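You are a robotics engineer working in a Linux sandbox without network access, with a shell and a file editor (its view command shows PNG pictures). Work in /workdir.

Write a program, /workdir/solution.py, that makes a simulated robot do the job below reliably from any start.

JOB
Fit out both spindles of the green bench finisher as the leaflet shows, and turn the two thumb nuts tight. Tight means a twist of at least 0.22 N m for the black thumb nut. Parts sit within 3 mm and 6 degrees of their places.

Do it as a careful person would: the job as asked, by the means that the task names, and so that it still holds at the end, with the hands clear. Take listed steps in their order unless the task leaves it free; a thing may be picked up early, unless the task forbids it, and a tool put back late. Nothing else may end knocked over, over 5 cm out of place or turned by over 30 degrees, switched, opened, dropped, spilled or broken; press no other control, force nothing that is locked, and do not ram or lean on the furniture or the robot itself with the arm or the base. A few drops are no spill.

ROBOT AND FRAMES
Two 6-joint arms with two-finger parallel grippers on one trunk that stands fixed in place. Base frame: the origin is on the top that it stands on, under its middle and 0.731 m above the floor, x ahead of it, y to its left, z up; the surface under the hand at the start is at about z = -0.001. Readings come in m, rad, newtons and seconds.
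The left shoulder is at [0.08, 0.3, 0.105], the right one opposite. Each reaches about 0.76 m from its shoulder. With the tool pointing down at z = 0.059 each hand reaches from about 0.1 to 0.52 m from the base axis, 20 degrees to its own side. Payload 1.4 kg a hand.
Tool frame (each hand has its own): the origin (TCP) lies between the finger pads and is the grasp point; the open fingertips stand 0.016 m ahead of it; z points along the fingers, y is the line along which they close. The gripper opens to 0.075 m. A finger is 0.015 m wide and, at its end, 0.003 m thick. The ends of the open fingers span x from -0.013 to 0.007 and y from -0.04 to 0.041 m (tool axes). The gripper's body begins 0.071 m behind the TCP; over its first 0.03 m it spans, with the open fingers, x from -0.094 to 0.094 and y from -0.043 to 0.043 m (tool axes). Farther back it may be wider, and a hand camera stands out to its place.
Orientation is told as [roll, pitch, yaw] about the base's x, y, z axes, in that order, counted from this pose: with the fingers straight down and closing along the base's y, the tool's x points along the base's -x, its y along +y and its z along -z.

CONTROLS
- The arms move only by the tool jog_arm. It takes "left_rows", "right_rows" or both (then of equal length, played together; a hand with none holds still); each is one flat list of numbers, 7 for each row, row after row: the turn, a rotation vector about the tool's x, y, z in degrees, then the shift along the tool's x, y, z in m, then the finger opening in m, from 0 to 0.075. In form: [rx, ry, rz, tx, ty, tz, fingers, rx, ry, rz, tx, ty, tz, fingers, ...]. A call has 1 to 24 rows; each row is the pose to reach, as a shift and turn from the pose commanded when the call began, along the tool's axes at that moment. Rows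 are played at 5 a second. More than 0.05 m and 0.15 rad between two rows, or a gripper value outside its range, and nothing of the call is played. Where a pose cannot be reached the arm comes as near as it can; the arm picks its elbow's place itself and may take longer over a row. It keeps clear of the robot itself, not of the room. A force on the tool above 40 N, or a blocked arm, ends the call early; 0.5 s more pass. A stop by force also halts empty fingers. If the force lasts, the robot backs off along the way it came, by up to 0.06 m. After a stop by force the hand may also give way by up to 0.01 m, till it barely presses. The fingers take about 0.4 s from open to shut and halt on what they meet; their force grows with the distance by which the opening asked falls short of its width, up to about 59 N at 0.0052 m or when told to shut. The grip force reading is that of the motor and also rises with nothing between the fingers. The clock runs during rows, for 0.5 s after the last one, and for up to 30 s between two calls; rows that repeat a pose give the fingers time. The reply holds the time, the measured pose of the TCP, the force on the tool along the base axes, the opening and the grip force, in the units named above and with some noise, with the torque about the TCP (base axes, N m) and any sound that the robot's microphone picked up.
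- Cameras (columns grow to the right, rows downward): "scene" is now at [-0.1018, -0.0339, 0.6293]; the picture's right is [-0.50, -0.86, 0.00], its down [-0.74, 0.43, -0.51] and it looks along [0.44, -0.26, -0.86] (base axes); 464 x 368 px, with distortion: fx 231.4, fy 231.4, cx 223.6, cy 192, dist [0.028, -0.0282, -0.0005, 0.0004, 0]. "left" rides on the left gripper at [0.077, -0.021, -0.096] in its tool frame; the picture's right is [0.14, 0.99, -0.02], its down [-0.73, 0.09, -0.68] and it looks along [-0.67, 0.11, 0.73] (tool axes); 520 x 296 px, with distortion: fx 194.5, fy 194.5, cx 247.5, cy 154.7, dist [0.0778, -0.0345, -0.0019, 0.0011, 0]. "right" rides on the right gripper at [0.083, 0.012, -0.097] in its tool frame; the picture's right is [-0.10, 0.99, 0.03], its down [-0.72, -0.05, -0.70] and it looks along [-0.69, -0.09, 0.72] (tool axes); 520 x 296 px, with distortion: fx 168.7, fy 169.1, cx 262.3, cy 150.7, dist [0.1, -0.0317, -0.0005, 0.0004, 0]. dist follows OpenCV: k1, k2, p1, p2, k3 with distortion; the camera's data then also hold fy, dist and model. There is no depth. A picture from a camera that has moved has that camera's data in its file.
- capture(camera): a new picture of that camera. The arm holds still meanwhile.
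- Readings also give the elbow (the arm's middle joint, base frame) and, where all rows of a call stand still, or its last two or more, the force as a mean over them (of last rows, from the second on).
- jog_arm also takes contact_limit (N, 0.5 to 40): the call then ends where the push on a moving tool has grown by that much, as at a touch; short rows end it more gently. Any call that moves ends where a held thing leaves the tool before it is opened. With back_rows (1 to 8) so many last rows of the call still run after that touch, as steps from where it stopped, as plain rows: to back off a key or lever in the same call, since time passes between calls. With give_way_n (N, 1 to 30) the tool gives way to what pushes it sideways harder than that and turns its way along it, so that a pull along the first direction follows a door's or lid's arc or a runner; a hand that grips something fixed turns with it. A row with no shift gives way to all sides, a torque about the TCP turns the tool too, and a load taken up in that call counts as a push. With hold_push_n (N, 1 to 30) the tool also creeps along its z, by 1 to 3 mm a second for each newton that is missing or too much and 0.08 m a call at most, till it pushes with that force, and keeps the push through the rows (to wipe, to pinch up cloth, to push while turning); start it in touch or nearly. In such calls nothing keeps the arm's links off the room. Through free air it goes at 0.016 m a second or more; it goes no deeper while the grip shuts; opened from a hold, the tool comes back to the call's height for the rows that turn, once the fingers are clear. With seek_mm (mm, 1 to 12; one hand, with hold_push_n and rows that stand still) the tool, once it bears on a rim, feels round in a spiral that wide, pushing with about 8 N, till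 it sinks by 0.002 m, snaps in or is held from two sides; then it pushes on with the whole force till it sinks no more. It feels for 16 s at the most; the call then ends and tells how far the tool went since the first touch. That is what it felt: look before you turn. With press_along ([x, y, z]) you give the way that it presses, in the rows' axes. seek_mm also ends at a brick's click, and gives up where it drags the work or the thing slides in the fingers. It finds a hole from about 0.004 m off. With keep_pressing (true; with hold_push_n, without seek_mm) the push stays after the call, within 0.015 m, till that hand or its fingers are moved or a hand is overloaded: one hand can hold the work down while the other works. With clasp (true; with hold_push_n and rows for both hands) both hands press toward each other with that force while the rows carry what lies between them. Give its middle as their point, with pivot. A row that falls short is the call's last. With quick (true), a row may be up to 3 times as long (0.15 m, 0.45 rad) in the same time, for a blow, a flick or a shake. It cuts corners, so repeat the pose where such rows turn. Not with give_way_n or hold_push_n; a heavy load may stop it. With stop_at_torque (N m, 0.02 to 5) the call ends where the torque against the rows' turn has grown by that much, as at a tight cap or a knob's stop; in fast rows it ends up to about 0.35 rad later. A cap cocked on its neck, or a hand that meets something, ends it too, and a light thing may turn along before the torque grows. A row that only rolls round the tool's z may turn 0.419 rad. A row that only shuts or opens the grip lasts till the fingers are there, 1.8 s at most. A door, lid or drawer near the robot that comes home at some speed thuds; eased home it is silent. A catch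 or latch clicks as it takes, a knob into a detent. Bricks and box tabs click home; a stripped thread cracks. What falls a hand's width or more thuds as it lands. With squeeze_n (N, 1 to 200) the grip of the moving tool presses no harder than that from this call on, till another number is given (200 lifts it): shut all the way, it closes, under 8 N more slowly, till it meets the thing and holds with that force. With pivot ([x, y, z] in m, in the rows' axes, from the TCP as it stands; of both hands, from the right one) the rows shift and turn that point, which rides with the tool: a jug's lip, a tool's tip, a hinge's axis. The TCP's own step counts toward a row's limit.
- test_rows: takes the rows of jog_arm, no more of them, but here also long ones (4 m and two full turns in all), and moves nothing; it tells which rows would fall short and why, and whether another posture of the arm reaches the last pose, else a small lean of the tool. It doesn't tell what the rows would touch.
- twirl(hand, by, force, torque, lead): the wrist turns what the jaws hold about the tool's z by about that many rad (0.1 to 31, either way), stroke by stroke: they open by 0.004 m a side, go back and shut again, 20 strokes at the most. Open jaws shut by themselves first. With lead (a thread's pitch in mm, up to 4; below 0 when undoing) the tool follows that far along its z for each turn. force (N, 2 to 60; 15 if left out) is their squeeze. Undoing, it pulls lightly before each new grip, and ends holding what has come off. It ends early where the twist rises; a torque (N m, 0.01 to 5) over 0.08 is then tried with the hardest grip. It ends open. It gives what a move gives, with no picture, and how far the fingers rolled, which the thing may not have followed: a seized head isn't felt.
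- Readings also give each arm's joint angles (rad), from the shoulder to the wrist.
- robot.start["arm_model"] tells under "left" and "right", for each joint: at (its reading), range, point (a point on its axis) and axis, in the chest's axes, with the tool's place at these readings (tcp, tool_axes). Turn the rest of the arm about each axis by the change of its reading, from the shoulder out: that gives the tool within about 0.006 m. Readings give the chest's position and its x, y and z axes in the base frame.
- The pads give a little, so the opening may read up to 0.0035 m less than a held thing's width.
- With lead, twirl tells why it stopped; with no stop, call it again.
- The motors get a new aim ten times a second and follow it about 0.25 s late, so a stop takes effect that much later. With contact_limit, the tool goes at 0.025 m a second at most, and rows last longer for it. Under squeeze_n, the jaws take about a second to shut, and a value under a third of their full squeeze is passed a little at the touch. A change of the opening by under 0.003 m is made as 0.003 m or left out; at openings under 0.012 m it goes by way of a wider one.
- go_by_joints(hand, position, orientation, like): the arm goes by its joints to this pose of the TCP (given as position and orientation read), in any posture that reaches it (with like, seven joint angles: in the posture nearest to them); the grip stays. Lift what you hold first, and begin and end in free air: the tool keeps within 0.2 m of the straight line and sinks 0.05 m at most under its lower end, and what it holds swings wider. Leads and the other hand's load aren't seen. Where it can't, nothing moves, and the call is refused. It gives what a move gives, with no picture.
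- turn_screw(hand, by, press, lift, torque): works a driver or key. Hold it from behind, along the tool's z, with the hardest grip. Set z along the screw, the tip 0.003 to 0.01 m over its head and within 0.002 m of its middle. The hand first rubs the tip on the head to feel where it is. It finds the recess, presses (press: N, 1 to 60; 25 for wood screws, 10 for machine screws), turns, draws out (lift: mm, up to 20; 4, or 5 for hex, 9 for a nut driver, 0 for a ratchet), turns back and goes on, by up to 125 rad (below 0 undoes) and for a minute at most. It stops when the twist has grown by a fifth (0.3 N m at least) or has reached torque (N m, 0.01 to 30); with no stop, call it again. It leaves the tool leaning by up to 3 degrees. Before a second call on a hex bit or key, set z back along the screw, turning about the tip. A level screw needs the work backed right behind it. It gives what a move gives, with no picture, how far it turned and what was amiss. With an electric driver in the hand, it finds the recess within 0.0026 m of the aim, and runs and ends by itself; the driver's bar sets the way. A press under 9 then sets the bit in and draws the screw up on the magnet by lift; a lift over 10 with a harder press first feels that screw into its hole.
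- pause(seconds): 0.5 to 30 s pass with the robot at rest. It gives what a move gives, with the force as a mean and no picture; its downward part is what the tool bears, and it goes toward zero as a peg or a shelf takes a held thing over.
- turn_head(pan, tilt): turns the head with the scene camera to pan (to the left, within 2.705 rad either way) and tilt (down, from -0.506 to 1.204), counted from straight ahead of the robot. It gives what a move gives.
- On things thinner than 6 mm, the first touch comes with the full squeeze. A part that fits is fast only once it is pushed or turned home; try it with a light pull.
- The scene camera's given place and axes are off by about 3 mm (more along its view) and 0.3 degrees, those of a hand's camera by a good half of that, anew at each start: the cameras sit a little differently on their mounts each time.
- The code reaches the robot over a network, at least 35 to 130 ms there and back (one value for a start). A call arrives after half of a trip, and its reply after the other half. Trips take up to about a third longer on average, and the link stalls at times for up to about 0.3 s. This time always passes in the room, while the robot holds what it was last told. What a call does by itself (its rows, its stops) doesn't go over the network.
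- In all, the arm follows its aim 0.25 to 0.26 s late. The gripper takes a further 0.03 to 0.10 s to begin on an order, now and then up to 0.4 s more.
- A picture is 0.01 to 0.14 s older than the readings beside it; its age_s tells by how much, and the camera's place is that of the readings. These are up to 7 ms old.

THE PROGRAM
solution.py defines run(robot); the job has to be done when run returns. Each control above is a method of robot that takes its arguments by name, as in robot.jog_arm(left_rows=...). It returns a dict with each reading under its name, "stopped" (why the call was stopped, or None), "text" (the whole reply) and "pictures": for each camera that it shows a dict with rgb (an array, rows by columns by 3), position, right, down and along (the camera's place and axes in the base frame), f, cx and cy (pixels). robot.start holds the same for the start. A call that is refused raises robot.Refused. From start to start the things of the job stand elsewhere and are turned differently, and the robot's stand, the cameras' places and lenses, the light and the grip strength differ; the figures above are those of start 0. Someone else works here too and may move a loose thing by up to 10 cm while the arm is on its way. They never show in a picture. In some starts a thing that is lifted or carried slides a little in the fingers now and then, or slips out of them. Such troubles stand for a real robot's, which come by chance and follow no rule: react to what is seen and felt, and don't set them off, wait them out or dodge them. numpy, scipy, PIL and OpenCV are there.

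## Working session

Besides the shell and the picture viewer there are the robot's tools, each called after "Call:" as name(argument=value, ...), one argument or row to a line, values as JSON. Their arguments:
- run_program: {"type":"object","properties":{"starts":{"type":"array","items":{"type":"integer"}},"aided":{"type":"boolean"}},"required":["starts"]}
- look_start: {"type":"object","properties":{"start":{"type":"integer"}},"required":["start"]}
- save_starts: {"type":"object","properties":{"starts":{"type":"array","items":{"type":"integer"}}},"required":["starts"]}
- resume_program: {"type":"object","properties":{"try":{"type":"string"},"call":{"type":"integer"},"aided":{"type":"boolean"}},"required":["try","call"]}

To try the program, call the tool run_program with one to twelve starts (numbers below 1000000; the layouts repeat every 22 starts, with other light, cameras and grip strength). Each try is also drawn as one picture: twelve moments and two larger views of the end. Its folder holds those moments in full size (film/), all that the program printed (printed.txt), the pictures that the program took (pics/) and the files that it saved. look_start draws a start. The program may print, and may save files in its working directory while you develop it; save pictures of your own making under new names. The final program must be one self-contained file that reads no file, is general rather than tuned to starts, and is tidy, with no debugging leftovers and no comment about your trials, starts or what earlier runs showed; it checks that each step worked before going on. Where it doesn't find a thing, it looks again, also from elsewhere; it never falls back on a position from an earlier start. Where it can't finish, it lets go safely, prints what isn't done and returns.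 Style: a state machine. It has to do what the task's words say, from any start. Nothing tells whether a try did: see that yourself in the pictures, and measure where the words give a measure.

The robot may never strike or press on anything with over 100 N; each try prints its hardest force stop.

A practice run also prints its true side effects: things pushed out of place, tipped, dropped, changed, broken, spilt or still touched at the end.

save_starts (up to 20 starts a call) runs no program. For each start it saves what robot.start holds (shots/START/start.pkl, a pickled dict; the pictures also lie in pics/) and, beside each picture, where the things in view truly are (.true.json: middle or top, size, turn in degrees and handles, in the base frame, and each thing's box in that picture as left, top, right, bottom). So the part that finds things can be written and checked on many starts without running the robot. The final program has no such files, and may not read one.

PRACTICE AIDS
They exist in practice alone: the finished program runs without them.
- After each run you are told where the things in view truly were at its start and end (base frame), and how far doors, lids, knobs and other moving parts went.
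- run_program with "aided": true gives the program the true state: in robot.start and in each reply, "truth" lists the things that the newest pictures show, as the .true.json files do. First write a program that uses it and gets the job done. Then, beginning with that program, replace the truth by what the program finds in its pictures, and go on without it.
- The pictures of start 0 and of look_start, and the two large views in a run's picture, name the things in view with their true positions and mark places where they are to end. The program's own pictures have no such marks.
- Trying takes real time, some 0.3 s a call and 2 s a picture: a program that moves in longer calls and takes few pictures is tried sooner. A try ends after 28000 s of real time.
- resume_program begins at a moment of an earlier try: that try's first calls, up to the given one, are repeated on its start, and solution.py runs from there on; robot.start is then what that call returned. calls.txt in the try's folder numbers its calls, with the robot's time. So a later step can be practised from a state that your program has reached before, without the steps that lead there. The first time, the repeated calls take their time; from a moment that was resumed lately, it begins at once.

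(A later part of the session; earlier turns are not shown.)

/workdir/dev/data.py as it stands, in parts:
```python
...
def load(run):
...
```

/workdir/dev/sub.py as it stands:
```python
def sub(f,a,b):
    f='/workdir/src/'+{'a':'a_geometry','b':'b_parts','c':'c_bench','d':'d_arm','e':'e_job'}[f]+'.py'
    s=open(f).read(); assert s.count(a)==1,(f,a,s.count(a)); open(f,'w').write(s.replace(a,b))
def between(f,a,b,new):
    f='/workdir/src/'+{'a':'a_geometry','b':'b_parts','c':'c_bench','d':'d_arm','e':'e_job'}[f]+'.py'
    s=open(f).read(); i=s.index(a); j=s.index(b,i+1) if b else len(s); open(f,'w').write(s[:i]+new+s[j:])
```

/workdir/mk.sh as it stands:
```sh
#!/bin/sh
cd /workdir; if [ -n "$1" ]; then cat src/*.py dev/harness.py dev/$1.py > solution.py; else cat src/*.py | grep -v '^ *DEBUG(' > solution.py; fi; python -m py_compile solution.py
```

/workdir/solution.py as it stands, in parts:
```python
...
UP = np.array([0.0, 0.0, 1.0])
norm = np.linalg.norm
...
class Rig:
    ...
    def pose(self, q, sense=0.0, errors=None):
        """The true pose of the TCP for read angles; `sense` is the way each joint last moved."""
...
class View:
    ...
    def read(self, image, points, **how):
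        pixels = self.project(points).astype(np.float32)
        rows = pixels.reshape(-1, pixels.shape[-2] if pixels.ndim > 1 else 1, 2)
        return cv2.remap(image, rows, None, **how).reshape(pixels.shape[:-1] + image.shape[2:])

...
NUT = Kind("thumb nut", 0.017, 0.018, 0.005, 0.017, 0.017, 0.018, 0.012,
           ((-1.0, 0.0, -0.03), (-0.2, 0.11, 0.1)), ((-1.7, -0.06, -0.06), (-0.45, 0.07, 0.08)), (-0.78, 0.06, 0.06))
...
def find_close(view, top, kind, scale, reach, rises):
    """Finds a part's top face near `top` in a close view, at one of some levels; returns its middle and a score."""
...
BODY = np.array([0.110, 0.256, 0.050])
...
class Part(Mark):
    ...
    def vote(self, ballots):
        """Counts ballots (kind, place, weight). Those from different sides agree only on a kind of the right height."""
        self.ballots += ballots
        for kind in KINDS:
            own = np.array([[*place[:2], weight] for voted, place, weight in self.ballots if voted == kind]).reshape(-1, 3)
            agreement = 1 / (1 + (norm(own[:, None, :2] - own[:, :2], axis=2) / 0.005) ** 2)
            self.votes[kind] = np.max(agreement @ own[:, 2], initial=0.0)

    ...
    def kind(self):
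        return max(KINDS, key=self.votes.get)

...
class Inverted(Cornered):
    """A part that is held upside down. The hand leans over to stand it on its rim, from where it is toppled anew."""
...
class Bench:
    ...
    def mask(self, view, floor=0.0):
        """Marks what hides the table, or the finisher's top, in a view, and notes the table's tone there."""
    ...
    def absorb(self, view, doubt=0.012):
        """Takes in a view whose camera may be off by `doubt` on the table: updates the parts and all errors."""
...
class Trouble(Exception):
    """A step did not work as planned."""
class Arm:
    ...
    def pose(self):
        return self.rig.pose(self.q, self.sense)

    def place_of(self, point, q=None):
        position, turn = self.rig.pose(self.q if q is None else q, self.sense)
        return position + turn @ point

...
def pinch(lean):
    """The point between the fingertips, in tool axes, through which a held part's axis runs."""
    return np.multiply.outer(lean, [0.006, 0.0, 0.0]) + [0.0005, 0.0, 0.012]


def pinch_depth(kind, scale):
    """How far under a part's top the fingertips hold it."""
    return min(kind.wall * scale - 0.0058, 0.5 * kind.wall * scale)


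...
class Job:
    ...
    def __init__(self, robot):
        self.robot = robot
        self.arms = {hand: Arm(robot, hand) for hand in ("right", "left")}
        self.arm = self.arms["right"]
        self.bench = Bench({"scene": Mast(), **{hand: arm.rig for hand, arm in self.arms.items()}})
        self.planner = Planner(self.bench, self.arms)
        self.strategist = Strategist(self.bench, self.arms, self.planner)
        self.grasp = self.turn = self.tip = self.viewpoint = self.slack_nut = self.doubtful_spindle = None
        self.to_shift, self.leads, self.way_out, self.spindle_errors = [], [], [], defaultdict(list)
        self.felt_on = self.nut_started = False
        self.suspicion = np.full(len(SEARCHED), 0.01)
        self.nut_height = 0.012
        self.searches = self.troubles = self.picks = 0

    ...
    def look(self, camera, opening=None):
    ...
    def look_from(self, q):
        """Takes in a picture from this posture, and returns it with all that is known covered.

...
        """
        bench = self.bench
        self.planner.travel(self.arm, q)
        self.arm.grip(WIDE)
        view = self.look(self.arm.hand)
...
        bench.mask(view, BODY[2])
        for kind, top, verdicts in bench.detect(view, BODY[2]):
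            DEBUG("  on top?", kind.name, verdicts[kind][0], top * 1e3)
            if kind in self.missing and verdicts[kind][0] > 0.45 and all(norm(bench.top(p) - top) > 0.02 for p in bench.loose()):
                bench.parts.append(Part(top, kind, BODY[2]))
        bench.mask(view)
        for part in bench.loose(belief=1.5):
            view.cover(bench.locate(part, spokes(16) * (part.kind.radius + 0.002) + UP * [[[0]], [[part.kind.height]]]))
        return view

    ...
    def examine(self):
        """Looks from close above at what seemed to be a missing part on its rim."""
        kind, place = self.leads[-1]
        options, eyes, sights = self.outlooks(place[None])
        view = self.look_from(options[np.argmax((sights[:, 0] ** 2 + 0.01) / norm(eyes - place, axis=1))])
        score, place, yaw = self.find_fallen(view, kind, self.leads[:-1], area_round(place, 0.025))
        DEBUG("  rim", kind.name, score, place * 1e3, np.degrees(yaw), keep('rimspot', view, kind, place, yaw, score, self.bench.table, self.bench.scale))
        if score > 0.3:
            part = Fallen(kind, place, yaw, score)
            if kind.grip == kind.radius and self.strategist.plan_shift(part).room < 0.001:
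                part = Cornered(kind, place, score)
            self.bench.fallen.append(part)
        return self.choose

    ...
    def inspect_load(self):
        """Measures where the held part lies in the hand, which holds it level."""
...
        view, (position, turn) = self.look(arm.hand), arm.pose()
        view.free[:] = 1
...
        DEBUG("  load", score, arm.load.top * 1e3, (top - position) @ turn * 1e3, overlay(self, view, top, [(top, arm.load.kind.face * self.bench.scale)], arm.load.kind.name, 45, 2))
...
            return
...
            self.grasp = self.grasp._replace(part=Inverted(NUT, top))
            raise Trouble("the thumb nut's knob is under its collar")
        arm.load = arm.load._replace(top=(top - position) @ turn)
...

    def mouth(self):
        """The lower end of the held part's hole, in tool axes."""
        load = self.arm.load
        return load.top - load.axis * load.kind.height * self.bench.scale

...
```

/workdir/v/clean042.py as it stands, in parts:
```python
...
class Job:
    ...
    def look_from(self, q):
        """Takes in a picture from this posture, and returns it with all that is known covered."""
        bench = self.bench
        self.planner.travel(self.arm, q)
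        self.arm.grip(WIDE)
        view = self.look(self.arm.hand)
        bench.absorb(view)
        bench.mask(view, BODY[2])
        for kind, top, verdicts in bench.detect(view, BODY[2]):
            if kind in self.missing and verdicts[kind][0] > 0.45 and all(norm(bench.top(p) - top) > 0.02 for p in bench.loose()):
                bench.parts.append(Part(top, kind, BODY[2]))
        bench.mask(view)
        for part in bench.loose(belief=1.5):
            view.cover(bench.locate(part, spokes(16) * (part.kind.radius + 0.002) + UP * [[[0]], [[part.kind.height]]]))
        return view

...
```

```bash
cd /workdir; python - <<'E'
exec(open('/workdir/dev/sub.py').read())
between('e','''        if score > 0.3:
            if arm.load.kind == NUT''','    def mouth(','''        if score < 0.3:
            return
        offset = top - arm.place_of(pinch(arm.load.lean)) - UP * pinch_depth(kind, self.bench.scale)
        if kind == NUT and offset[2] < -0.0045:
            self.grasp = self.grasp._replace(part=Inverted(NUT, top))
            raise Trouble("the thumb nut's knob is under its collar")
        arm.load = arm.load._replace(top=(top - position) @ turn)
        if score > 0.45 and norm(offset[:2]) > 0.012:
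            raise Trouble(f"the {kind.name} is far off the middle of the fingers")

''')
sub('e','''        arm = self.arm
        view, (position, turn) = self.look(arm.hand), arm.pose()
        view.free[:] = 1
        top, score = find_close(view, arm.place_of(arm.load.top), arm.load.kind, self.bench.scale, 0.02,
                                np.arange(-0.01, 0.0061, 0.002))
''','''        arm, kind = self.arm, self.arm.load.kind
        view, (position, turn) = self.look(arm.hand), arm.pose()
        view.free[:] = 1
        top, score = find_close(view, arm.place_of(arm.load.top), kind, self.bench.scale, 0.02, np.arange(-0.01, 0.0061, 0.002))
''')
sub('e','''        view = self.look(self.arm.hand)
        bench.absorb(view)
        bench.mask(view, BODY[2])
''','''        view = self.look(self.arm.hand)
        for part in bench.absorb(view):
            if part.kind in self.missing:
                part.vote([(part.kind, bench.top(part), 0.07 * self.searches)])
        bench.mask(view, BODY[2])
''')
sub('e','''        """Takes in a picture from this posture, and returns it with all that is known covered."""
''','''        """Takes in a picture from this posture, and returns it with all that is known covered.

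        The longer a search has lasted, the more a faint sight of a missing part counts.
        """
''')
E
./mk.sh; awk 'length>130' solution.py; ./mk.sh full
```

```text
(no output)
```

Call:
run_program(
  starts=[5012,5013,5014,5015,5016,5017,5018,5019,5020,5021,5022],
)

```text
start 5012: the program ran to its end; ended at 1608 s after 886 calls; force stops 0; side effects: none; picture: runs/044_start5012/film.png
truly, at the start (base frame, m): steel flange middle [0.477, -0.141, -0.003], turned 118.0 degrees; red sanding drum middle [0.273, -0.266, 0.008], turned 166.0 degrees; blue spacer middle [0.228, -0.199, -0.001], turned -173.0 degrees; yellow sanding drum middle [0.524, -0.056, 0.006], turned 64.0 degrees; blue spacer middle [0.561, -0.69, -0.001], turned 25.0 degrees; brass burnishing disc middle [0.174, -0.355, 0.0], turned 92.0 degrees; steel flange middle [0.313, -0.133, -0.003], turned -88.0 degrees; black round brush middle [0.339, -0.585, 0.01], turned -76.0 degrees; white felt mop middle [0.155, -0.604, 0.002], turned -12.0 degrees; blue spacer middle [0.141, -0.053, -0.001], turned 116.0 degrees; brown round brush middle [0.228, -0.468, 0.01], turned -16.0 degrees; steel flange middle [0.443, -0.638, -0.003], turned 20.0 degrees; black thumb nut middle [0.142, -0.236, 0.001], turned 61.0 degrees; black thumb nut middle [0.104, -0.469, 0.001], turned -44.0 degrees; right black outsole middle [0.353, 0.247, 0.01], turned -9.0 degrees; pink heel cup middle [0.498, 0.211, 0.018], turned -5.0 degrees
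truly, at the end (base frame, m): steel flange middle [0.382, -0.306, 0.169], turned 100.0 degrees; red sanding drum middle [0.383, -0.306, 0.075], turned 151.0 degrees; blue spacer middle [0.382, -0.306, 0.098], turned 173.0 degrees; yellow sanding drum middle [0.382, -0.307, 0.12], turned -71.0 degrees; blue spacer middle [0.382, -0.307, 0.141], turned 19.0 degrees; brass burnishing disc middle [0.382, -0.307, 0.156], turned -69.0 degrees; black round brush middle [0.371, -0.449, 0.077], turned -60.0 degrees; white felt mop middle [0.371, -0.449, 0.105], turned 40.0 degrees; blue spacer middle [0.371, -0.449, 0.122], turned 22.0 degrees; brown round brush middle [0.371, -0.449, 0.147], turned 4.0 degrees; steel flange middle [0.371, -0.448, 0.17], turned 85.0 degrees; black thumb nut middle [0.371, -0.449, 0.184], turned 154.0 degrees; black thumb nut middle [0.383, -0.307, 0.183], turned -125.0 degrees; right black outsole middle [0.353, 0.247, 0.01], turned -9.0 degrees; right cork midsole middle [0.337, 0.129, -0.001], turned -5.0 degrees; left black outsole middle [0.374, 0.595, 0.01], turned -5.0 degrees
left; 0; None; !513 pick: flange is not in the fingers

start 5013: the program ran to its end; ended at 1954 s after 1103 calls; force stops 0; side effects: none; picture: runs/044_start5013/film.png
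truly, at the start (base frame, m): steel flange middle [0.261, -0.125, -0.002], turned 119.0 degrees; red sanding drum middle [0.295, -0.218, 0.01], turned 117.0 degrees; blue spacer middle [0.525, 0.045, 0.001], turned -128.0 degrees; yellow sanding drum middle [0.252, -0.413, 0.007], turned 170.0 degrees; blue spacer middle [0.38, -0.005, 0.001], turned 13.0 degrees; brass burnishing disc middle [0.342, -0.532, 0.001], turned 22.0 degrees; steel flange middle [0.606, 0.01, -0.002], turned 94.0 degrees; steel flange middle [0.568, -0.487, -0.002], turned 63.0 degrees; black round brush middle [0.363, -0.432, 0.012], turned -18.0 degrees; white felt mop middle [0.182, -0.102, 0.003], turned -71.0 degrees; blue spacer middle [0.143, -0.016, 0.001], turned 1.0 degrees; brown round brush middle [0.275, -0.326, 0.012], turned -74.0 degrees; black thumb nut middle [0.182, -0.297, 0.002], turned -160.0 degrees; black thumb nut middle [0.18, -0.499, 0.002], turned -67.0 degrees; pink buckle strap middle [0.463, 0.267, 0.023], turned 1.0 degrees; pink heel cup middle [0.456, 0.347, 0.018], turned 1.0 degrees
truly, at the end (base frame, m): steel flange middle [0.39, -0.168, 0.059], turned 162.0 degrees; red sanding drum middle [0.546, 0.09, 0.019], turned -43.0 degrees; blue spacer middle [0.39, -0.169, 0.117], turned -108.0 degrees; yellow sanding drum middle [0.39, -0.169, 0.095], turned 95.0 degrees; blue spacer middle [0.39, -0.168, 0.072], turned -6.0 degrees; brass burnishing disc middle [0.39, -0.169, 0.134], turned -131.0 degrees; steel flange middle [0.389, -0.169, 0.147], turned -120.0 degrees; steel flange middle [0.392, -0.32, 0.182], turned 51.0 degrees; black round brush middle [0.392, -0.32, 0.083], turned -7.0 degrees; white felt mop middle [0.392, -0.32, 0.113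], turned -120.0 degrees; blue spacer middle [0.392, -0.32, 0.131], turned -66.0 degrees; brown round brush middle [0.392, -0.32, 0.158], turned -59.0 degrees; steel flange middle [0.392, -0.32, 0.059], turned 134.0 degrees; black thumb nut middle [0.392, -0.32, 0.197], turned -86.0 degrees; black thumb nut middle [0.39, -0.169, 0.196], turned -20.0 degrees; right black outsole middle [0.287, 0.383, 0.011], turned -1.0 degrees
left; 0; None; !649 set_down: left arm was stopped in row 14 (left hand): the held thing left th; !663 pick: flange does not lie where it seemed to

start 5014: the program ran to its end; ended at 1514 s after 830 calls; force stops 0; side effects: none; picture: runs/044_start5014/film.png
truly, at the start (base frame, m): steel flange middle [0.546, -0.499, -0.002], turned -35.0 degrees; red sanding drum middle [0.189, -0.078, 0.009], turned -140.0 degrees; blue spacer middle [0.231, -0.516, 0.0], turned 177.0 degrees; yellow sanding drum middle [0.268, -0.229, 0.007], turned -100.0 degrees; blue spacer middle [0.217, -0.016, 0.0], turned 31.0 degrees; brass burnishing disc middle [0.457, -0.452, 0.001], turned -171.0 degrees; steel flange middle [0.338, 0.046, -0.002], turned -153.0 degrees; steel flange middle [0.494, -0.332, -0.002], turned 133.0 degrees; black round brush middle [0.188, -0.236, 0.011], turned -132.0 degrees; white felt mop middle [0.496, 0.008, 0.003], turned -26.0 degrees; blue spacer middle [0.414, -0.095, 0.0], turned -113.0 degrees; brown round brush middle [0.348, -0.443, 0.011], turned -65.0 degrees; steel flange middle [0.177, -0.4, -0.002], turned 3.0 degrees; black thumb nut middle [0.487, -0.122, 0.002], turned 112.0 degrees; black thumb nut middle [0.268, -0.057, 0.002], turned -70.0 degrees; pink heel cup middle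 [0.475, 0.325, 0.017], turned -1.0 degrees
truly, at the end (base frame, m): steel flange middle [0.391, -0.192, 0.168], turned 7.0 degrees; red sanding drum middle [0.391, -0.192, 0.075], turned 67.0 degrees; blue spacer middle [0.391, -0.192, 0.14], turned -2.0 degrees; yellow sanding drum middle [0.391, -0.192, 0.119], turned -110.0 degrees; blue spacer middle [0.39, -0.192, 0.098], turned 33.0 degrees; brass burnishing disc middle [0.39, -0.192, 0.155], turned -137.0 degrees; steel flange middle [0.388, -0.332, 0.169], turned -174.0 degrees; black round brush middle [0.389, -0.332, 0.077], turned 155.0 degrees; white felt mop middle [0.388, -0.332, 0.104], turned 44.0 degrees; blue spacer middle [0.388, -0.332, 0.121], turned 6.0 degrees; brown round brush middle [0.388, -0.332, 0.146], turned -41.0 degrees; black thumb nut middle [0.388, -0.332, 0.182], turned 28.0 degrees; black thumb nut middle [0.391, -0.191, 0.181], turned -70.0 degrees; right black outsole middle [0.337, 0.358, 0.012], turned -18.0 degrees; right cork midsole middle [0.319, 0.242, 0.0], turned -1.0 degrees; pink heel cup middle [0.475, 0.325, 0.017], turned -1.0 degrees
left; 0; None

start 5015: the program ran to its end; ended at 1751 s after 936 calls; force stops 0; side effects: none; picture: runs/044_start5015/film.png
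truly, at the start (base frame, m): steel flange middle [0.525, -0.029, 0.003], turned 66.0 degrees; red sanding drum middle [0.167, -0.32, 0.015], turned 171.0 degrees; blue spacer middle [0.294, -0.195, 0.006], turned 127.0 degrees; yellow sanding drum middle [0.221, -0.209, 0.013], turned 91.0 degrees; brass burnishing disc middle [0.298, -0.261, 0.007], turned -142.0 degrees; steel flange middle [0.323, -0.093, 0.003], turned 106.0 degrees; steel flange middle [0.233, -0.372, 0.003], turned 102.0 degrees; black round brush middle [0.308, -0.432, 0.017], turned 10.0 degrees; white felt mop middle [0.328, -0.524, 0.009], turned -94.0 degrees; blue spacer middle [0.138, -0.548, 0.006], turned 145.0 degrees; brown round brush middle [0.436, -0.555, 0.017], turned -125.0 degrees; steel flange middle [0.299, -0.609, 0.003], turned -88.0 degrees; black thumb nut middle [0.47, -0.069, 0.008], turned -154.0 degrees; black thumb nut middle [0.61, -0.578, 0.008], turned 98.0 degrees; pink heel cup middle [0.458, 0.283, 0.022], turned 5.0 degrees; pink buckle strap middle [0.47, 0.205, 0.027], turned 5.0 degrees
truly, at the end (base frame, m): steel flange middle [0.437, -0.386, 0.191], turned 20.0 degrees; red sanding drum middle [0.424, -0.233, 0.088], turned -98.0 degrees; blue spacer middle [0.438, -0.387, 0.139], turned -105.0 degrees; yellow sanding drum middle [0.425, -0.232, 0.136], turned 102.0 degrees; blue spacer middle [0.425, -0.232, 0.159], turned 91.0 degrees; brass burnishing disc middle [0.425, -0.233, 0.176], turned -150.0 degrees; black round brush middle [0.437, -0.386, 0.09], turned 21.0 degrees; white felt mop middle [0.438, -0.386, 0.12], turned -63.0 degrees; blue spacer middle [0.425, -0.233, 0.113], turned -136.0 degrees; brown round brush middle [0.437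, -0.387, 0.166], turned -97.0 degrees; steel flange middle [0.425, -0.232, 0.19], turned -21.0 degrees; black thumb nut middle [0.425, -0.232, 0.205], turned -164.0 degrees; black thumb nut middle [0.437, -0.386, 0.206], turned -5.0 degrees; right black outsole middle [0.241, 0.301, 0.016], turned 10.0 degrees; right cork midsole middle [0.323, 0.184, 0.004], turned 3.0 degrees; pink heel cup middle [0.458, 0.283, 0.022], turned 5.0 degrees
left; 0; None; !86 pick: flange is not free for the fingers

start 5016: the program ran to its end; ended at 1472 s after 807 calls; force stops 0; side effects: none; picture: runs/044_start5016/film.png
truly, at the start (base frame, m): steel flange middle [0.498, -0.37, 0.004], turned 95.0 degrees; red sanding drum middle [0.245, -0.323, 0.015], turned 104.0 degrees; blue spacer middle [0.192, -0.134, 0.007], turned -72.0 degrees; yellow sanding drum middle [0.089, -0.099, 0.013], turned -36.0 degrees; blue spacer middle [0.146, 0.035, 0.007], turned 27.0 degrees; brass burnishing disc middle [0.363, -0.06, 0.007], turned 92.0 degrees; steel flange middle [0.452, 0.06, 0.004], turned -140.0 degrees; steel flange middle [0.32, 0.051, 0.004], turned 81.0 degrees; black round brush middle [0.293, -0.204, 0.017], turned -32.0 degrees; white felt mop middle [0.508, -0.001, 0.009], turned -24.0 degrees; blue spacer middle [0.508, -0.546, 0.007], turned 109.0 degrees; brown round brush middle [0.263, -0.504, 0.017], turned -115.0 degrees; steel flange middle [0.483, -0.429, 0.004], turned 96.0 degrees; black thumb nut middle [0.226, -0.015, 0.008], turned -64.0 degrees; black thumb nut middle [0.393, -0.458, 0.008], turned 162.0 degrees; pink buckle strap middle [0.438, 0.248, 0.032], turned 4.0 degrees
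truly, at the end (base frame, m): red sanding drum middle [0.391, -0.198, 0.081], turned 136.0 degrees; blue spacer middle [0.391, -0.198, 0.103], turned 37.0 degrees; yellow sanding drum middle [0.391, -0.198, 0.124], turned 82.0 degrees; blue spacer middle [0.402, -0.336, 0.127], turned -58.0 degrees; brass burnishing disc middle [0.391, -0.197, 0.16], turned -129.0 degrees; steel flange middle [0.401, -0.337, 0.173], turned 156.0 degrees; black round brush middle [0.402, -0.337, 0.083], turned 43.0 degrees; white felt mop middle [0.402, -0.337, 0.11], turned -19.0 degrees; blue spacer middle [0.392, -0.197, 0.145], turned 106.0 degrees; brown round brush middle [0.402, -0.337, 0.151], turned -70.0 degrees; steel flange middle [0.391, -0.198, 0.173], turned 92.0 degrees; black thumb nut middle [0.402, -0.337, 0.187], turned -104.0 degrees; black thumb nut middle [0.391, -0.198, 0.186], turned -106.0 degrees; right black outsole middle [0.262, 0.334, 0.019], turned 1.0 degrees; right cork midsole middle [0.279, 0.228, 0.006], turned 4.0 degrees; pink heel cup middle [0.426, 0.335, 0.026], turned 4.0 degrees
left; 0; None

start 5017: the program ran to its end; ended at 1552 s after 859 calls; force stops 0; side effects: none; picture: runs/044_start5017/film.png
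truly, at the start (base frame, m): steel flange middle [0.277, -0.009, -0.005], turned -19.0 degrees; red sanding drum middle [0.281, -0.443, 0.006], turned 119.0 degrees; blue spacer middle [0.28, 0.107, -0.002], turned 28.0 degrees; yellow sanding drum middle [0.222, -0.092, 0.004], turned -156.0 degrees; blue spacer middle [0.271, -0.152, -0.002], turned -49.0 degrees; brass burnishing disc middle [0.48, -0.381, -0.002], turned 25.0 degrees; steel flange middle [0.543, 0.044, -0.005], turned -10.0 degrees; black round brush middle [0.409, -0.004, 0.008], turned -161.0 degrees; white felt mop middle [0.396, 0.122, 0.0], turned -50.0 degrees; blue spacer middle [0.143, 0.098, -0.002], turned -37.0 degrees; brown round brush middle [0.269, -0.345, 0.008], turned -83.0 degrees; steel flange middle [0.463, -0.27, -0.005], turned 132.0 degrees; black thumb nut middle [0.149, -0.287, -0.001], turned -4.0 degrees; black thumb nut middle [0.449, -0.079, -0.001], turned -122.0 degrees; pink buckle strap middle [0.424, 0.295, 0.019], turned 5.0 degrees; pink heel cup middle [0.413, 0.371, 0.014], turned 5.0 degrees
truly, at the end (base frame, m): steel flange middle [0.38, -0.151, 0.05], turned -43.0 degrees; red sanding drum middle [0.381, -0.151, 0.07], turned 76.0 degrees; blue spacer middle [0.393, -0.287, 0.115], turned -37.0 degrees; yellow sanding drum middle [0.381, -0.151, 0.113], turned -172.0 degrees; blue spacer middle [0.381, -0.151, 0.133], turned -62.0 degrees; brass burnishing disc middle [0.381, -0.151, 0.148], turned -65.0 degrees; steel flange middle [0.381, -0.15, 0.16], turned -75.0 degrees; steel flange middle [0.392, -0.288, 0.161], turned 102.0 degrees; black round brush middle [0.393, -0.287, 0.072], turned -71.0 degrees; white felt mop middle [0.393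, -0.287, 0.099], turned -109.0 degrees; blue spacer middle [0.382, -0.151, 0.093], turned 129.0 degrees; brown round brush middle [0.393, -0.288, 0.14], turned -52.0 degrees; black thumb nut middle [0.381, -0.151, 0.174], turned 24.0 degrees; black thumb nut middle [0.392, -0.287, 0.175], turned 43.0 degrees; right black outsole middle [0.257, 0.373, 0.009], turned 5.0 degrees; right cork midsole middle [0.265, 0.275, -0.002], turned 5.0 degrees
left; 0; None; !268 pick: yellow drum does not lie where it seemed to; !473 pick: right arm was short of its aim; !501 pick: right arm was short of its aim

start 5018: the program ran to its end; ended at 1642 s after 926 calls; force stops 0; side effects: none; picture: runs/044_start5018/film.png
truly, at the start (base frame, m): steel flange middle [0.231, -0.221, 0.004], turned 104.0 degrees; red sanding drum middle [0.202, -0.052, 0.015], turned -54.0 degrees; blue spacer middle [0.463, 0.099, 0.007], turned 80.0 degrees; yellow sanding drum middle [0.321, -0.034, 0.013], turned -79.0 degrees; blue spacer middle [0.155, -0.509, 0.007], turned -125.0 degrees; brass burnishing disc middle [0.389, 0.027, 0.007], turned 48.0 degrees; steel flange middle [0.426, -0.185, 0.004], turned 173.0 degrees; steel flange middle [0.117, -0.448, 0.004], turned -61.0 degrees; black round brush middle [0.18, -0.275, 0.017], turned -55.0 degrees; white felt mop middle [0.213, 0.074, 0.009], turned 163.0 degrees; blue spacer middle [0.456, -0.47, 0.007], turned -129.0 degrees; brown round brush middle [0.348, -0.377, 0.017], turned 66.0 degrees; black thumb nut middle [0.092, -0.152, 0.008], turned 62.0 degrees; black thumb nut middle [0.305, 0.016, 0.008], turned -171.0 degrees; pink buckle strap middle [0.382, 0.307, 0.032], turned 4.0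 degrees; pink flower strap middle [0.39, 0.211, 0.026], turned 4.0 degrees
truly, at the end (base frame, m): steel flange middle [0.336, -0.139, 0.172], turned -123.0 degrees; red sanding drum middle [0.337, -0.138, 0.081], turned -33.0 degrees; blue spacer middle [0.336, -0.138, 0.145], turned 86.0 degrees; yellow sanding drum middle [0.336, -0.138, 0.124], turned 175.0 degrees; blue spacer middle [0.337, -0.138, 0.103], turned -49.0 degrees; brass burnishing disc middle [0.336, -0.139, 0.16], turned 138.0 degrees; steel flange middle [0.347, -0.277, 0.173], turned -41.0 degrees; black round brush middle [0.347, -0.277, 0.083], turned -111.0 degrees; white felt mop middle [0.347, -0.278, 0.11], turned 70.0 degrees; brown round brush middle [0.347, -0.277, 0.151], turned 71.0 degrees; steel flange middle [0.337, -0.139, 0.06], turned 147.0 degrees; black thumb nut middle [0.337, -0.139, 0.186], turned -165.0 degrees; black thumb nut middle [0.348, -0.277, 0.187], turned -128.0 degrees; right black outsole middle [0.224, 0.403, 0.018], turned 8.0 degrees; right cork midsole middle [0.261, 0.284, 0.006], turned 28.0 degrees; pink buckle strap middle [0.382, 0.307, 0.032], turned 4.0 degrees
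left; 0; None

start 5019: the program ran to its end; ended at 1610 s after 928 calls; force stops 0; side effects: none; picture: runs/044_start5019/film.png
truly, at the start (base frame, m): steel flange middle [0.542, -0.074, -0.002], turned 123.0 degrees; red sanding drum middle [0.296, -0.157, 0.01], turned -130.0 degrees; blue spacer middle [0.174, -0.243, 0.001], turned -34.0 degrees; yellow sanding drum middle [0.32, -0.27, 0.008], turned 36.0 degrees; blue spacer middle [0.403, 0.002, 0.001], turned -178.0 degrees; brass burnishing disc middle [0.381, -0.091, 0.001], turned -158.0 degrees; steel flange middle [0.486, -0.187, -0.002], turned 46.0 degrees; steel flange middle [0.251, -0.211, -0.002], turned -163.0 degrees; black round brush middle [0.292, -0.435, 0.012], turned 50.0 degrees; white felt mop middle [0.279, -0.605, 0.004], turned -50.0 degrees; blue spacer middle [0.518, -0.5, 0.001], turned -63.0 degrees; brown round brush middle [0.379, -0.596, 0.012], turned -104.0 degrees; steel flange middle [0.511, -0.613, -0.002], turned -77.0 degrees; black thumb nut middle [0.181, -0.095, 0.003], turned 74.0 degrees; black thumb nut middle [0.142, -0.428, 0.003], turned -58.0 degrees; pink heel cup middle [0.432, 0.249, 0.018], turned 5.0 degrees
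truly, at the end (base frame, m): steel flange middle [0.414, -0.423, 0.183], turned -73.0 degrees; red sanding drum middle [0.402, -0.272, 0.082], turned -149.0 degrees; blue spacer middle [0.401, -0.271, 0.106], turned 6.0 degrees; yellow sanding drum middle [0.401, -0.271, 0.129], turned 23.0 degrees; blue spacer middle [0.414, -0.423, 0.132], turned 114.0 degrees; brass burnishing disc middle [0.401, -0.271, 0.168], turned -82.0 degrees; black round brush middle [0.414, -0.423, 0.084], turned 74.0 degrees; white felt mop middle [0.414, -0.423, 0.113], turned -25.0 degrees; blue spacer middle [0.401, -0.271, 0.152], turned -58.0 degrees; brown round brush middle [0.414, -0.423, 0.158], turned -74.0 degrees; steel flange middle [0.401, -0.271, 0.182], turned 39.0 degrees; black thumb nut middle [0.401, -0.271, 0.196], turned -132.0 degrees; black thumb nut middle [0.414, -0.423, 0.197], turned 53.0 degrees; right black outsole middle [0.24, 0.24, 0.01], turned 19.0 degrees; pink heel cup middle [0.432, 0.249, 0.018], turned 5.0 degrees; right cork midsole middle [0.285, 0.147, 0.0], turned 5.0 degrees
left; 0; None

start 5020: the program ran to its end; ended at 1513 s after 834 calls; force stops 0; side effects: none; picture: runs/044_start5020/film.png
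truly, at the start (base frame, m): steel flange middle [0.181, -0.233, 0.002], turned -155.0 degrees; red sanding drum middle [0.384, -0.101, 0.013], turned 71.0 degrees; blue spacer middle [0.593, -0.027, 0.005], turned -51.0 degrees; yellow sanding drum middle [0.392, -0.011, 0.011], turned 73.0 degrees; blue spacer middle [0.294, -0.061, 0.005], turned -165.0 degrees; brass burnishing disc middle [0.523, -0.032, 0.005], turned -166.0 degrees; steel flange middle [0.474, -0.106, 0.002], turned -78.0 degrees; steel flange middle [0.284, -0.595, 0.002], turned 86.0 degrees; black round brush middle [0.438, -0.53, 0.014], turned 60.0 degrees; white felt mop middle [0.136, -0.56, 0.007], turned 48.0 degrees; blue spacer middle [0.63, -0.576, 0.005], turned 180.0 degrees; brown round brush middle [0.226, -0.344, 0.014], turned -71.0 degrees; steel flange middle [0.22, -0.459, 0.002], turned -115.0 degrees; black thumb nut middle [0.273, -0.166, 0.006], turned 96.0 degrees; black thumb nut middle [0.389, -0.61, 0.006], turned -160.0 degrees; pink heel cup middle [0.48, 0.296, 0.024], turned 1.0 degrees
truly, at the end (base frame, m): steel flange middle [0.413, -0.234, 0.057], turned -117.0 degrees; red sanding drum middle [0.414, -0.235, 0.077], turned 56.0 degrees; blue spacer middle [0.416, -0.371, 0.121], turned 55.0 degrees; yellow sanding drum middle [0.414, -0.235, 0.119], turned -88.0 degrees; blue spacer middle [0.413, -0.234, 0.099], turned 160.0 degrees; brass burnishing disc middle [0.413, -0.234, 0.154], turned -139.0 degrees; steel flange middle [0.413, -0.234, 0.166], turned -89.0 degrees; steel flange middle [0.416, -0.37, 0.167], turned 7.0 degrees; black round brush middle [0.415, -0.37, 0.079], turned 57.0 degrees; white felt mop middle [0.416, -0.371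, 0.105], turned 142.0 degrees; blue spacer middle [0.414, -0.234, 0.139], turned 125.0 degrees; brown round brush middle [0.416, -0.37, 0.145], turned -94.0 degrees; black thumb nut middle [0.414, -0.234, 0.179], turned -173.0 degrees; black thumb nut middle [0.416, -0.37, 0.18], turned -8.0 degrees; right black outsole middle [0.285, 0.305, 0.015], turned -5.0 degrees; right cork midsole middle [0.327, 0.199, 0.004], turned 1.0 degrees
left; 0; None; !43 pick: flange is not in the fingers

start 5021: the program ran to its end; ended at 1491 s after 800 calls; force stops 0; side effects: none; picture: runs/044_start5021/film.png
truly, at the start (base frame, m): steel flange middle [0.204, -0.492, 0.004], turned -22.0 degrees; red sanding drum middle [0.076, -0.462, 0.015], turned 143.0 degrees; blue spacer middle [0.159, -0.614, 0.007], turned 35.0 degrees; yellow sanding drum middle [0.275, -0.207, 0.013], turned 172.0 degrees; blue spacer middle [0.158, -0.166, 0.007], turned -173.0 degrees; brass burnishing disc middle [0.162, -0.302, 0.007], turned 136.0 degrees; steel flange middle [0.439, -0.254, 0.004], turned 28.0 degrees; steel flange middle [0.384, -0.136, 0.004], turned 112.0 degrees; white felt mop middle [0.452, -0.059, 0.009], turned 166.0 degrees; blue spacer middle [0.086, -0.138, 0.007], turned 4.0 degrees; brown round brush middle [0.286, -0.666, 0.018], turned 89.0 degrees; steel flange middle [0.419, -0.578, 0.004], turned 173.0 degrees; black thumb nut middle [0.434, -0.366, 0.008], turned -56.0 degrees; black thumb nut middle [0.257, -0.078, 0.008], turned 113.0 degrees; pink heel cup middle [0.448, 0.207, 0.026], turned -2.0 degrees; right black outsole middle [0.283, 0.231, 0.017], turned -5.0 degrees
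truly, at the end (base frame, m): red sanding drum middle [0.356, -0.312, 0.086], turned -31.0 degrees; blue spacer middle [0.356, -0.312, 0.11], turned 110.0 degrees; yellow sanding drum middle [0.356, -0.312, 0.132], turned 147.0 degrees; blue spacer middle [0.356, -0.312, 0.154], turned -25.0 degrees; brass burnishing disc middle [0.356, -0.312, 0.17], turned -33.0 degrees; steel flange middle [0.351, -0.461, 0.185], turned 23.0 degrees; black round brush middle [0.351, -0.462, 0.088], turned 9.0 degrees; white felt mop middle [0.352, -0.461, 0.117], turned 94.0 degrees; blue spacer middle [0.351, -0.461, 0.135], turned 122.0 degrees; brown round brush middle [0.351, -0.461, 0.161], turned 121.0 degrees; steel flange middle [0.356, -0.313, 0.184], turned 96.0 degrees; black thumb nut middle [0.356, -0.312, 0.198], turned 16.0 degrees; black thumb nut middle [0.351, -0.461, 0.199], turned -22.0 degrees; right black outsole middle [0.283, 0.231, 0.017], turned -5.0 degrees; pink heel cup middle [0.448, 0.207, 0.026], turned -2.0 degrees; left black outsole middle [0.306, 0.585, 0.017], turned -2.0 degrees
left; 0; None

start 5022: the program ran to its end; ended at 1580 s after 833 calls; force stops 0; side effects: none; picture: runs/044_start5022/film.png
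truly, at the start (base frame, m): steel flange middle [0.481, -0.026, 0.0], turned -97.0 degrees; red sanding drum middle [0.292, -0.13, 0.011], turned -115.0 degrees; blue spacer middle [0.514, 0.081, 0.003], turned -174.0 degrees; yellow sanding drum middle [0.363, -0.079, 0.009], turned 176.0 degrees; blue spacer middle [0.121, -0.012, 0.003], turned 8.0 degrees; brass burnishing disc middle [0.146, -0.316, 0.003], turned -19.0 degrees; steel flange middle [0.469, -0.112, 0.0], turned -50.0 degrees; steel flange middle [0.41, -0.04, 0.0], turned -102.0 degrees; black round brush middle [0.242, -0.224, 0.013], turned 61.0 degrees; white felt mop middle [0.127, -0.158, 0.005], turned 64.0 degrees; blue spacer middle [0.447, -0.45, 0.003], turned 131.0 degrees; brown round brush middle [0.087, -0.439, 0.013], turned -86.0 degrees; steel flange middle [0.47, -0.232, 0.0], turned 54.0 degrees; black thumb nut middle [0.329, 0.016, 0.004], turned -42.0 degrees; black thumb nut middle [0.174, -0.534, 0.004], turned -3.0 degrees; pink buckle strap middle [0.473, 0.265, 0.026], turned 0.0 degrees
truly, at the end (base frame, m): steel flange middle [0.392, -0.174, 0.057], turned -87.0 degrees; red sanding drum middle [0.391, -0.175, 0.077], turned -135.0 degrees; blue spacer middle [0.391, -0.174, 0.141], turned 124.0 degrees; yellow sanding drum middle [0.392, -0.175, 0.121], turned -142.0 degrees; blue spacer middle [0.392, -0.174, 0.1], turned 127.0 degrees; brass burnishing disc middle [0.392, -0.174, 0.156], turned -68.0 degrees; steel flange middle [0.392, -0.174, 0.169], turned 118.0 degrees; steel flange middle [0.391, -0.314, 0.057], turned 22.0 degrees; black round brush middle [0.391, -0.313, 0.079], turned 27.0 degrees; white felt mop middle [0.391, -0.313, 0.106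], turned -133.0 degrees; blue spacer middle [0.391, -0.314, 0.123], turned 149.0 degrees; brown round brush middle [0.391, -0.314, 0.148], turned 175.0 degrees; steel flange middle [0.391, -0.315, 0.17], turned 66.0 degrees; black thumb nut middle [0.392, -0.174, 0.183], turned -34.0 degrees; black thumb nut middle [0.391, -0.314, 0.183], turned -111.0 degrees; right black outsole middle [0.335, 0.369, 0.013], turned 18.0 degrees
left; 0; None; !222 pick: spacer is not in the fingers
```

```bash
cd /workdir; ls runs | tail -15; cat runs/044_start5013/out.txt | head -150
```

```text
043_start5008
043_start5009
043_start5010
043_start5011
044_start5012
044_start5013
044_start5014
044_start5015
044_start5016
044_start5017
044_start5018
044_start5019
044_start5020
044_start5021
044_start5022
@ 38 plan flange [ 259.7 -125.9] right 0.35 21.1
  spot 0.9 [0.1 0.7 0. ]
  grip 39.1 40.08 [-0.7 -1.   0.4]
@ 62 plan flange [270. -50.] right -0.5 15.23
  spot 0.83 [0.1 0.1 0. ]
  grip 38.4 40.09 [-0.8 -2.2  2.1]
  load 0.6 [-2.5 -0.   9. ] [-1.6 -0.8  9.4]
   try [0. 0. 0.] [-0.6  0.2  0. ] [ 2.4  0.3 -5.9] 20.87 
   on 0.66 0.0 [ 1.5 -1.5  0. ]
@ 91 plan flange [ 484.3 -264.7] right 0.25 13.92
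  spot 0.7 [-0.4  0.1 -0. ]
  grip 38.8 40.16 [-0.3  0.6 -0.1]
@ 104 plan flange [285. -50.] right -0.47 18.11
  spot 0.9 [0.1 0.1 0. ]
  grip 39.1 40.16 [ 0.7 -0.4  2. ]
  load 0.61 [-1.8  0.   9.2] [-1.  -0.1  9.6]
   try [0. 0. 0.] [0.4 0.1 0. ] [1.5 3.7 1.9] 35.61 
   try [-0.8  0.   1.9] [-1.2  0.1  0. ] [ 2.7 -2.  -9. ] 7.69 
   on 0.69 0.0 [ 1.5  0.9 -0. ]
@ 140 plan black brush [ 363.9 -433.2] right -0.59 11.38
  spot 0.98 [-0.  -0.6  0. ]
  grip 36.7 38.05 [1.2 1.5 2. ]
  load 0.76 [-2.   0.   6.9] [-2.2 -1.4  9.2]
   try [ 1.   0.6 -0. ] [ 0.6  0.7 -0. ] [  1.4  -0.3 -10.3] 17.98 
   on 0.73 0.0 [-1.   0.8  0. ]
@ 177 plan red drum [ 295.4 -219.3] right -0.56 9.76
  spot 0.86 [-0.2 -0.8  0. ]
  grip 51.7 54.95 [-0.3  0.7 -0.7]
  load 0.35 [ 6.9  0.  -2.6] [3.7 0.2 7.1]
   try [ 1. -1.  0.] [ -6.9 -12.6   0. ] [ -5.  -16.2   7.3] 53.98 
   try [ 1.  -1.   7.3] [2.3 0.8 0. ] [ 2.5 -0.4  9.6] 34.72 
   try [ 0.8 -1.2  8.4] [3.3 0.7 0. ] [ 4.3 -1.6  9.5] 39.99 
   try [ 0.8 -1.2  9.5] [4.7 1.8 0. ] [5.5 1.  8.6] 37.13 
  load 0.43 [3.7 0.2 7.1] [-11.1   1.   -1.9]
   try [ 0.8 -1.2  9. ] [2.2 0.6 0. ] [ 6.3 -3.2 12.3] 30.81 
   try [ 0.8 -1.2  9.5] [ 0.9 -0.6  0. ] [ 3.2 -1.9  9.8] 28.23 
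   try [ 0.8 -1.8  9.6] [ 1.  -2.2  0. ] [ 1.3 -0.9  9.2] 36.33 
   try [-0.4 -1.   9.5] [2.  0.7 0. ] [ 2.8 -0.3  8.6] 30.9 
  load 0.37 [-11.1   1.   -1.9] [-16.2  -1.   -0.3]
   try [-0.4 -1.   9.2] [-0.3 -0.8  0. ] [ 1.5 -0.7  5. ] 22.51 
   try [0.  0.6 9.2] [-0.2  0.7  0. ] [-0.   0.8  2.3] 27.24 
   try [-0.2 -2.2  8.6] [ 0.8 -0.9  0. ] [ 0.8 -0.6  1.7] 26.74 
   try [-0.4 -2.4  5. ] [-0.4 -2.1  0. ] [ 0.8 -1.   1. ] 30.78 
  load 0.36 [-16.2  -1.   -0.3] [-7.1 -7.5 -1.8]
   try [ 1.8 -2.8  2.3] [ 1.2 -3.3  0. ] [ 5.2 -6.2  6.3] 35.68 
   try [ 2.2 -2.4  2.3] [ 1.7 -2.8  0. ] [ 4.2 -1.3 -1. ] 29.97 
   try [-1.4 -1.   1.7] [-3.  -1.6  0. ] [ 0.3  1.1 -6.5] 14.44 
   stuck 43.21 15.0 
   stuck 45.0 15.69 
   stuck 45.69 16.36 
   stuck 46.36 16.48 
   on 0.3 1.53 [-3.5  4.5  0. ]
@ 370    feel red drum 9.9 
@ 375 plan mop [ 181.8 -103. ] right -0.5 21.04
  spot 0.98 [ 0.1  0.1 -0. ]
  grip 48.6 57.05 [-1.1  0.5 -0.7]
  load 0.71 [2.3 0.  1.8] [-3.  -2.1  8. ]
   try [0.2 0.7 0. ] [-0.3  0.6  0. ] [ 2.3 -0.7 -7.5] 16.34 
   stuck 49.11 26.54 
   stuck 56.54 36.1 
   stuck 66.1 42.87 
   stuck 94.86 81.57 
   on 0.83 0.0 [0.3 0.9 0. ]
@ 417    feel mop 12.2 
@ 422 plan spacer [379.6  -6.9] right -0.53 15.25
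  spot 0.79 [-0.2  0.4  0. ]
  grip 23.8 26.41 [ 2.3  0.3 -0.1]
  load 0.72 [-0.5  0.   4. ] [-1.7 -1.   7.8]
   try [ 1. -1.  0.] [ 0.9 -1.   0. ] [  2.1  -0.3 -11.5] 10.41 
   on 0.38 2.33 [ 5.1 -1.8  0. ]
@ 443 plan spacer [142.3 -17.1] right -0.47 20.23
  spot 0.85 [-0.2 -0.2  0. ]
  grip 23.8 26.4 [-2.   0.2  0.1]
  load 0.67 [0.2 0.  4.5] [ 1.1 -1.2  5. ]
   try [0.2 0.7 0. ] [-0.1  0.5  0. ] [ 3.4 -1.  -5.1] 21.42 
   on 0.68 0.0 [1.2 1.2 0. ]
@ 482 plan yellow drum [ 251.7 -413.7] right -0.56 5.77
  spot 0.96 [ 0.2  0.2 -0. ]
  grip 41.1 44.32 [ 1.1 -1.4 -0.9]
  load 0.73 [ 5.7 -0.  -1.1] [ 4.8 -0.   0.7]
   try [ 1. -1.  0.] [ 0.2 -0.6  0. ] [ 1.8  0.2 -7.7] 21.45 
   on 0.42 0.0 [ 1.  -0.1  0. ]
@ 518 plan brown brush [ 274.9 -326.5] right -0.59 22.34
  spot 0.96 [ 0.  -0.6  0. ]
  grip 36.0 38.01 [1.5 1.5 1.2]
  load 0.75 [-1.7  0.   6.1] [-1.9 -1.4  8.4]
   try [0.1 0.8 0. ] [0.3 0.1 0. ] [ 3.2 -0.7 -7.4] 15.52 
   on 0.9 0.0 [0.2 0.2 0. ]
@ 556 plan spacer [523.8  43.1] right 0.55 23.16
  spot 0.77 [-0.8 -0.2 -0. ]
  grip 23.5 26.39 [3.  2.8 0.1]
@ 572 plan spacer [360. -35.] right -0.53 15.24
  spot 0.77 [-0.2  0.4 -0. ]
  grip 24.5 26.39 [-0.3  0.8 -0.3]
  load 0.72 [1.9 0.  5.2] [ 0.3 -0.4  6.6]
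   try [ 1. -1.  0.] [ 0.3 -1.5  0. ] [ 2.4 -0.4 -9.5] 16.07 
   on 0.55 0.0 [ 1.8 -1.8  0. ]
@ 597 plan brass disc [ 341.5 -533.4] right -0.5 18.92
  spot 0.93 [-0.7 -0.1 -0. ]
  grip 44.2 45.39 [ 0.1  1.9 -0.7]
  load 0.74 [ 3.1 -0.   4.6] [ 1.6 -0.8  6.1]
   try [0. 0. 0.] [-0.9 -0.7  0. ] [ 2.9 -0.5 -7.7] 18.05 
   on 0.52 0.0 [-0.5 -1.1 -0. ]
@ 624 plan flange [604.9   8.8] left 0.8 16.06
@ 635 plan flange [605.   11.6] left 0.75 16.0
  spot 0.13 [-19.5   1.9   0. ]
  grip 37.7 40.17 [-1.3  0.8 -1.8]
TROUBLE 649 Trouble in set_down: the left arm was stopped in row 14 (left hand): the held thing left the tool; the commanded pose is now the measured one
@ 652 @ 659 plan flange [486.5 -19.8] right -0.5 16.28
  spot 0.09 [  8.5 -15.5   0. ]
TROUBLE 663 Trouble in pick: the flange does not lie where it seemed to
@ 663 plan flange [439.4 -18.8] right -0.5 16.28
  spot 0.84 [-11.3   0.1  -0. ]
  grip 38.8 40.19 [ 0.1 -1.9 -0.1]
  load 0.72 [-1.  -0.   7.3] [-4.9 -1.7 12. ]
   try [-0.3 -0.7 -0. ] [-0.3 -1.2 -0. ] [ 1.9 -1.4 -7.9] 18.02 
   on 0.36 0.0 [3.9 1.5 0. ]
@ 686 plan flange [ 567.4 -485.9] right 0.9 3.4
  spot 0.84 [-3.4 -1.  -0. ]
  grip 38.4 40.19 [-0.4  2.2 -2.1]
@ 702 plan flange [ 375. -455.] right -0.47 18.11
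  spot 0.81 [ 0.1  0.1 -0. ]
  grip 39.1 40.2 [-0.3  3.   1. ]
  load 0.79 [-1.7  0.   8.1] [-3.6 -1.6 11.7]
   try [0.5 0.7 0. ] [-0.6  1.4  0. ] [  1.9   0.4 -10.1] 15.05 
   on 0.84 0.0 [0.9 0.9 0. ]
@ 738 plan thumb nut [ 179.3 -497.7] right -0.5 20.0
  spot 0.94 [-0.2  0.4 -0. ]
  grip 34.3 35.97 [-1.1  0.2 -1. ]
  load 0.6 [ 1.6 -0.   2.2] [ 1.4 -0.2  2.1]
   try [-0.3 -0.7 -0. ] [-0.2 -0.8 -0. ] [ 0.2  2.4 -0.1] 33.32 
   try [-1.1 -0.5 -0.1] [-2.7 -0.4 -0. ] [-0.4  0.3 -0.5] 40.75 
   try [-0.7 -1.7 -0.3] [-0.9 -1.5 -0. ] [-2.9 -0.9 -0.7] 43.46 
   try [ 0.9 -1.1 -0.5] [-0.7 -0.6 -0. ] [ 1.9 -1.1 -7.9] 24.54 
   sideways [0.2 1.1 1.5 0.5] [0.2 0.  1.3 0.2] 
   on 0.67 0.0 [0.6 0.1 0. ]
@ 793    stroke 16.0 34.3 
   stroke 14.0 35.4 
   stroke 11.0 34.3 
   stroke 12.0 35.0 
   stroke 11.0 34.3 
   stroke 15.0 35.0 
   stroke 12.0 34.7 
   stroke 12.0 35.0 
   stroke 9.0 35.0 
   stroke 14.0 34.3 
   stroke 13.0 35.0 
   stroke 10.0 34.3 
   stroke 10.0 35.4 
   stroke 15.0 34.0 
```

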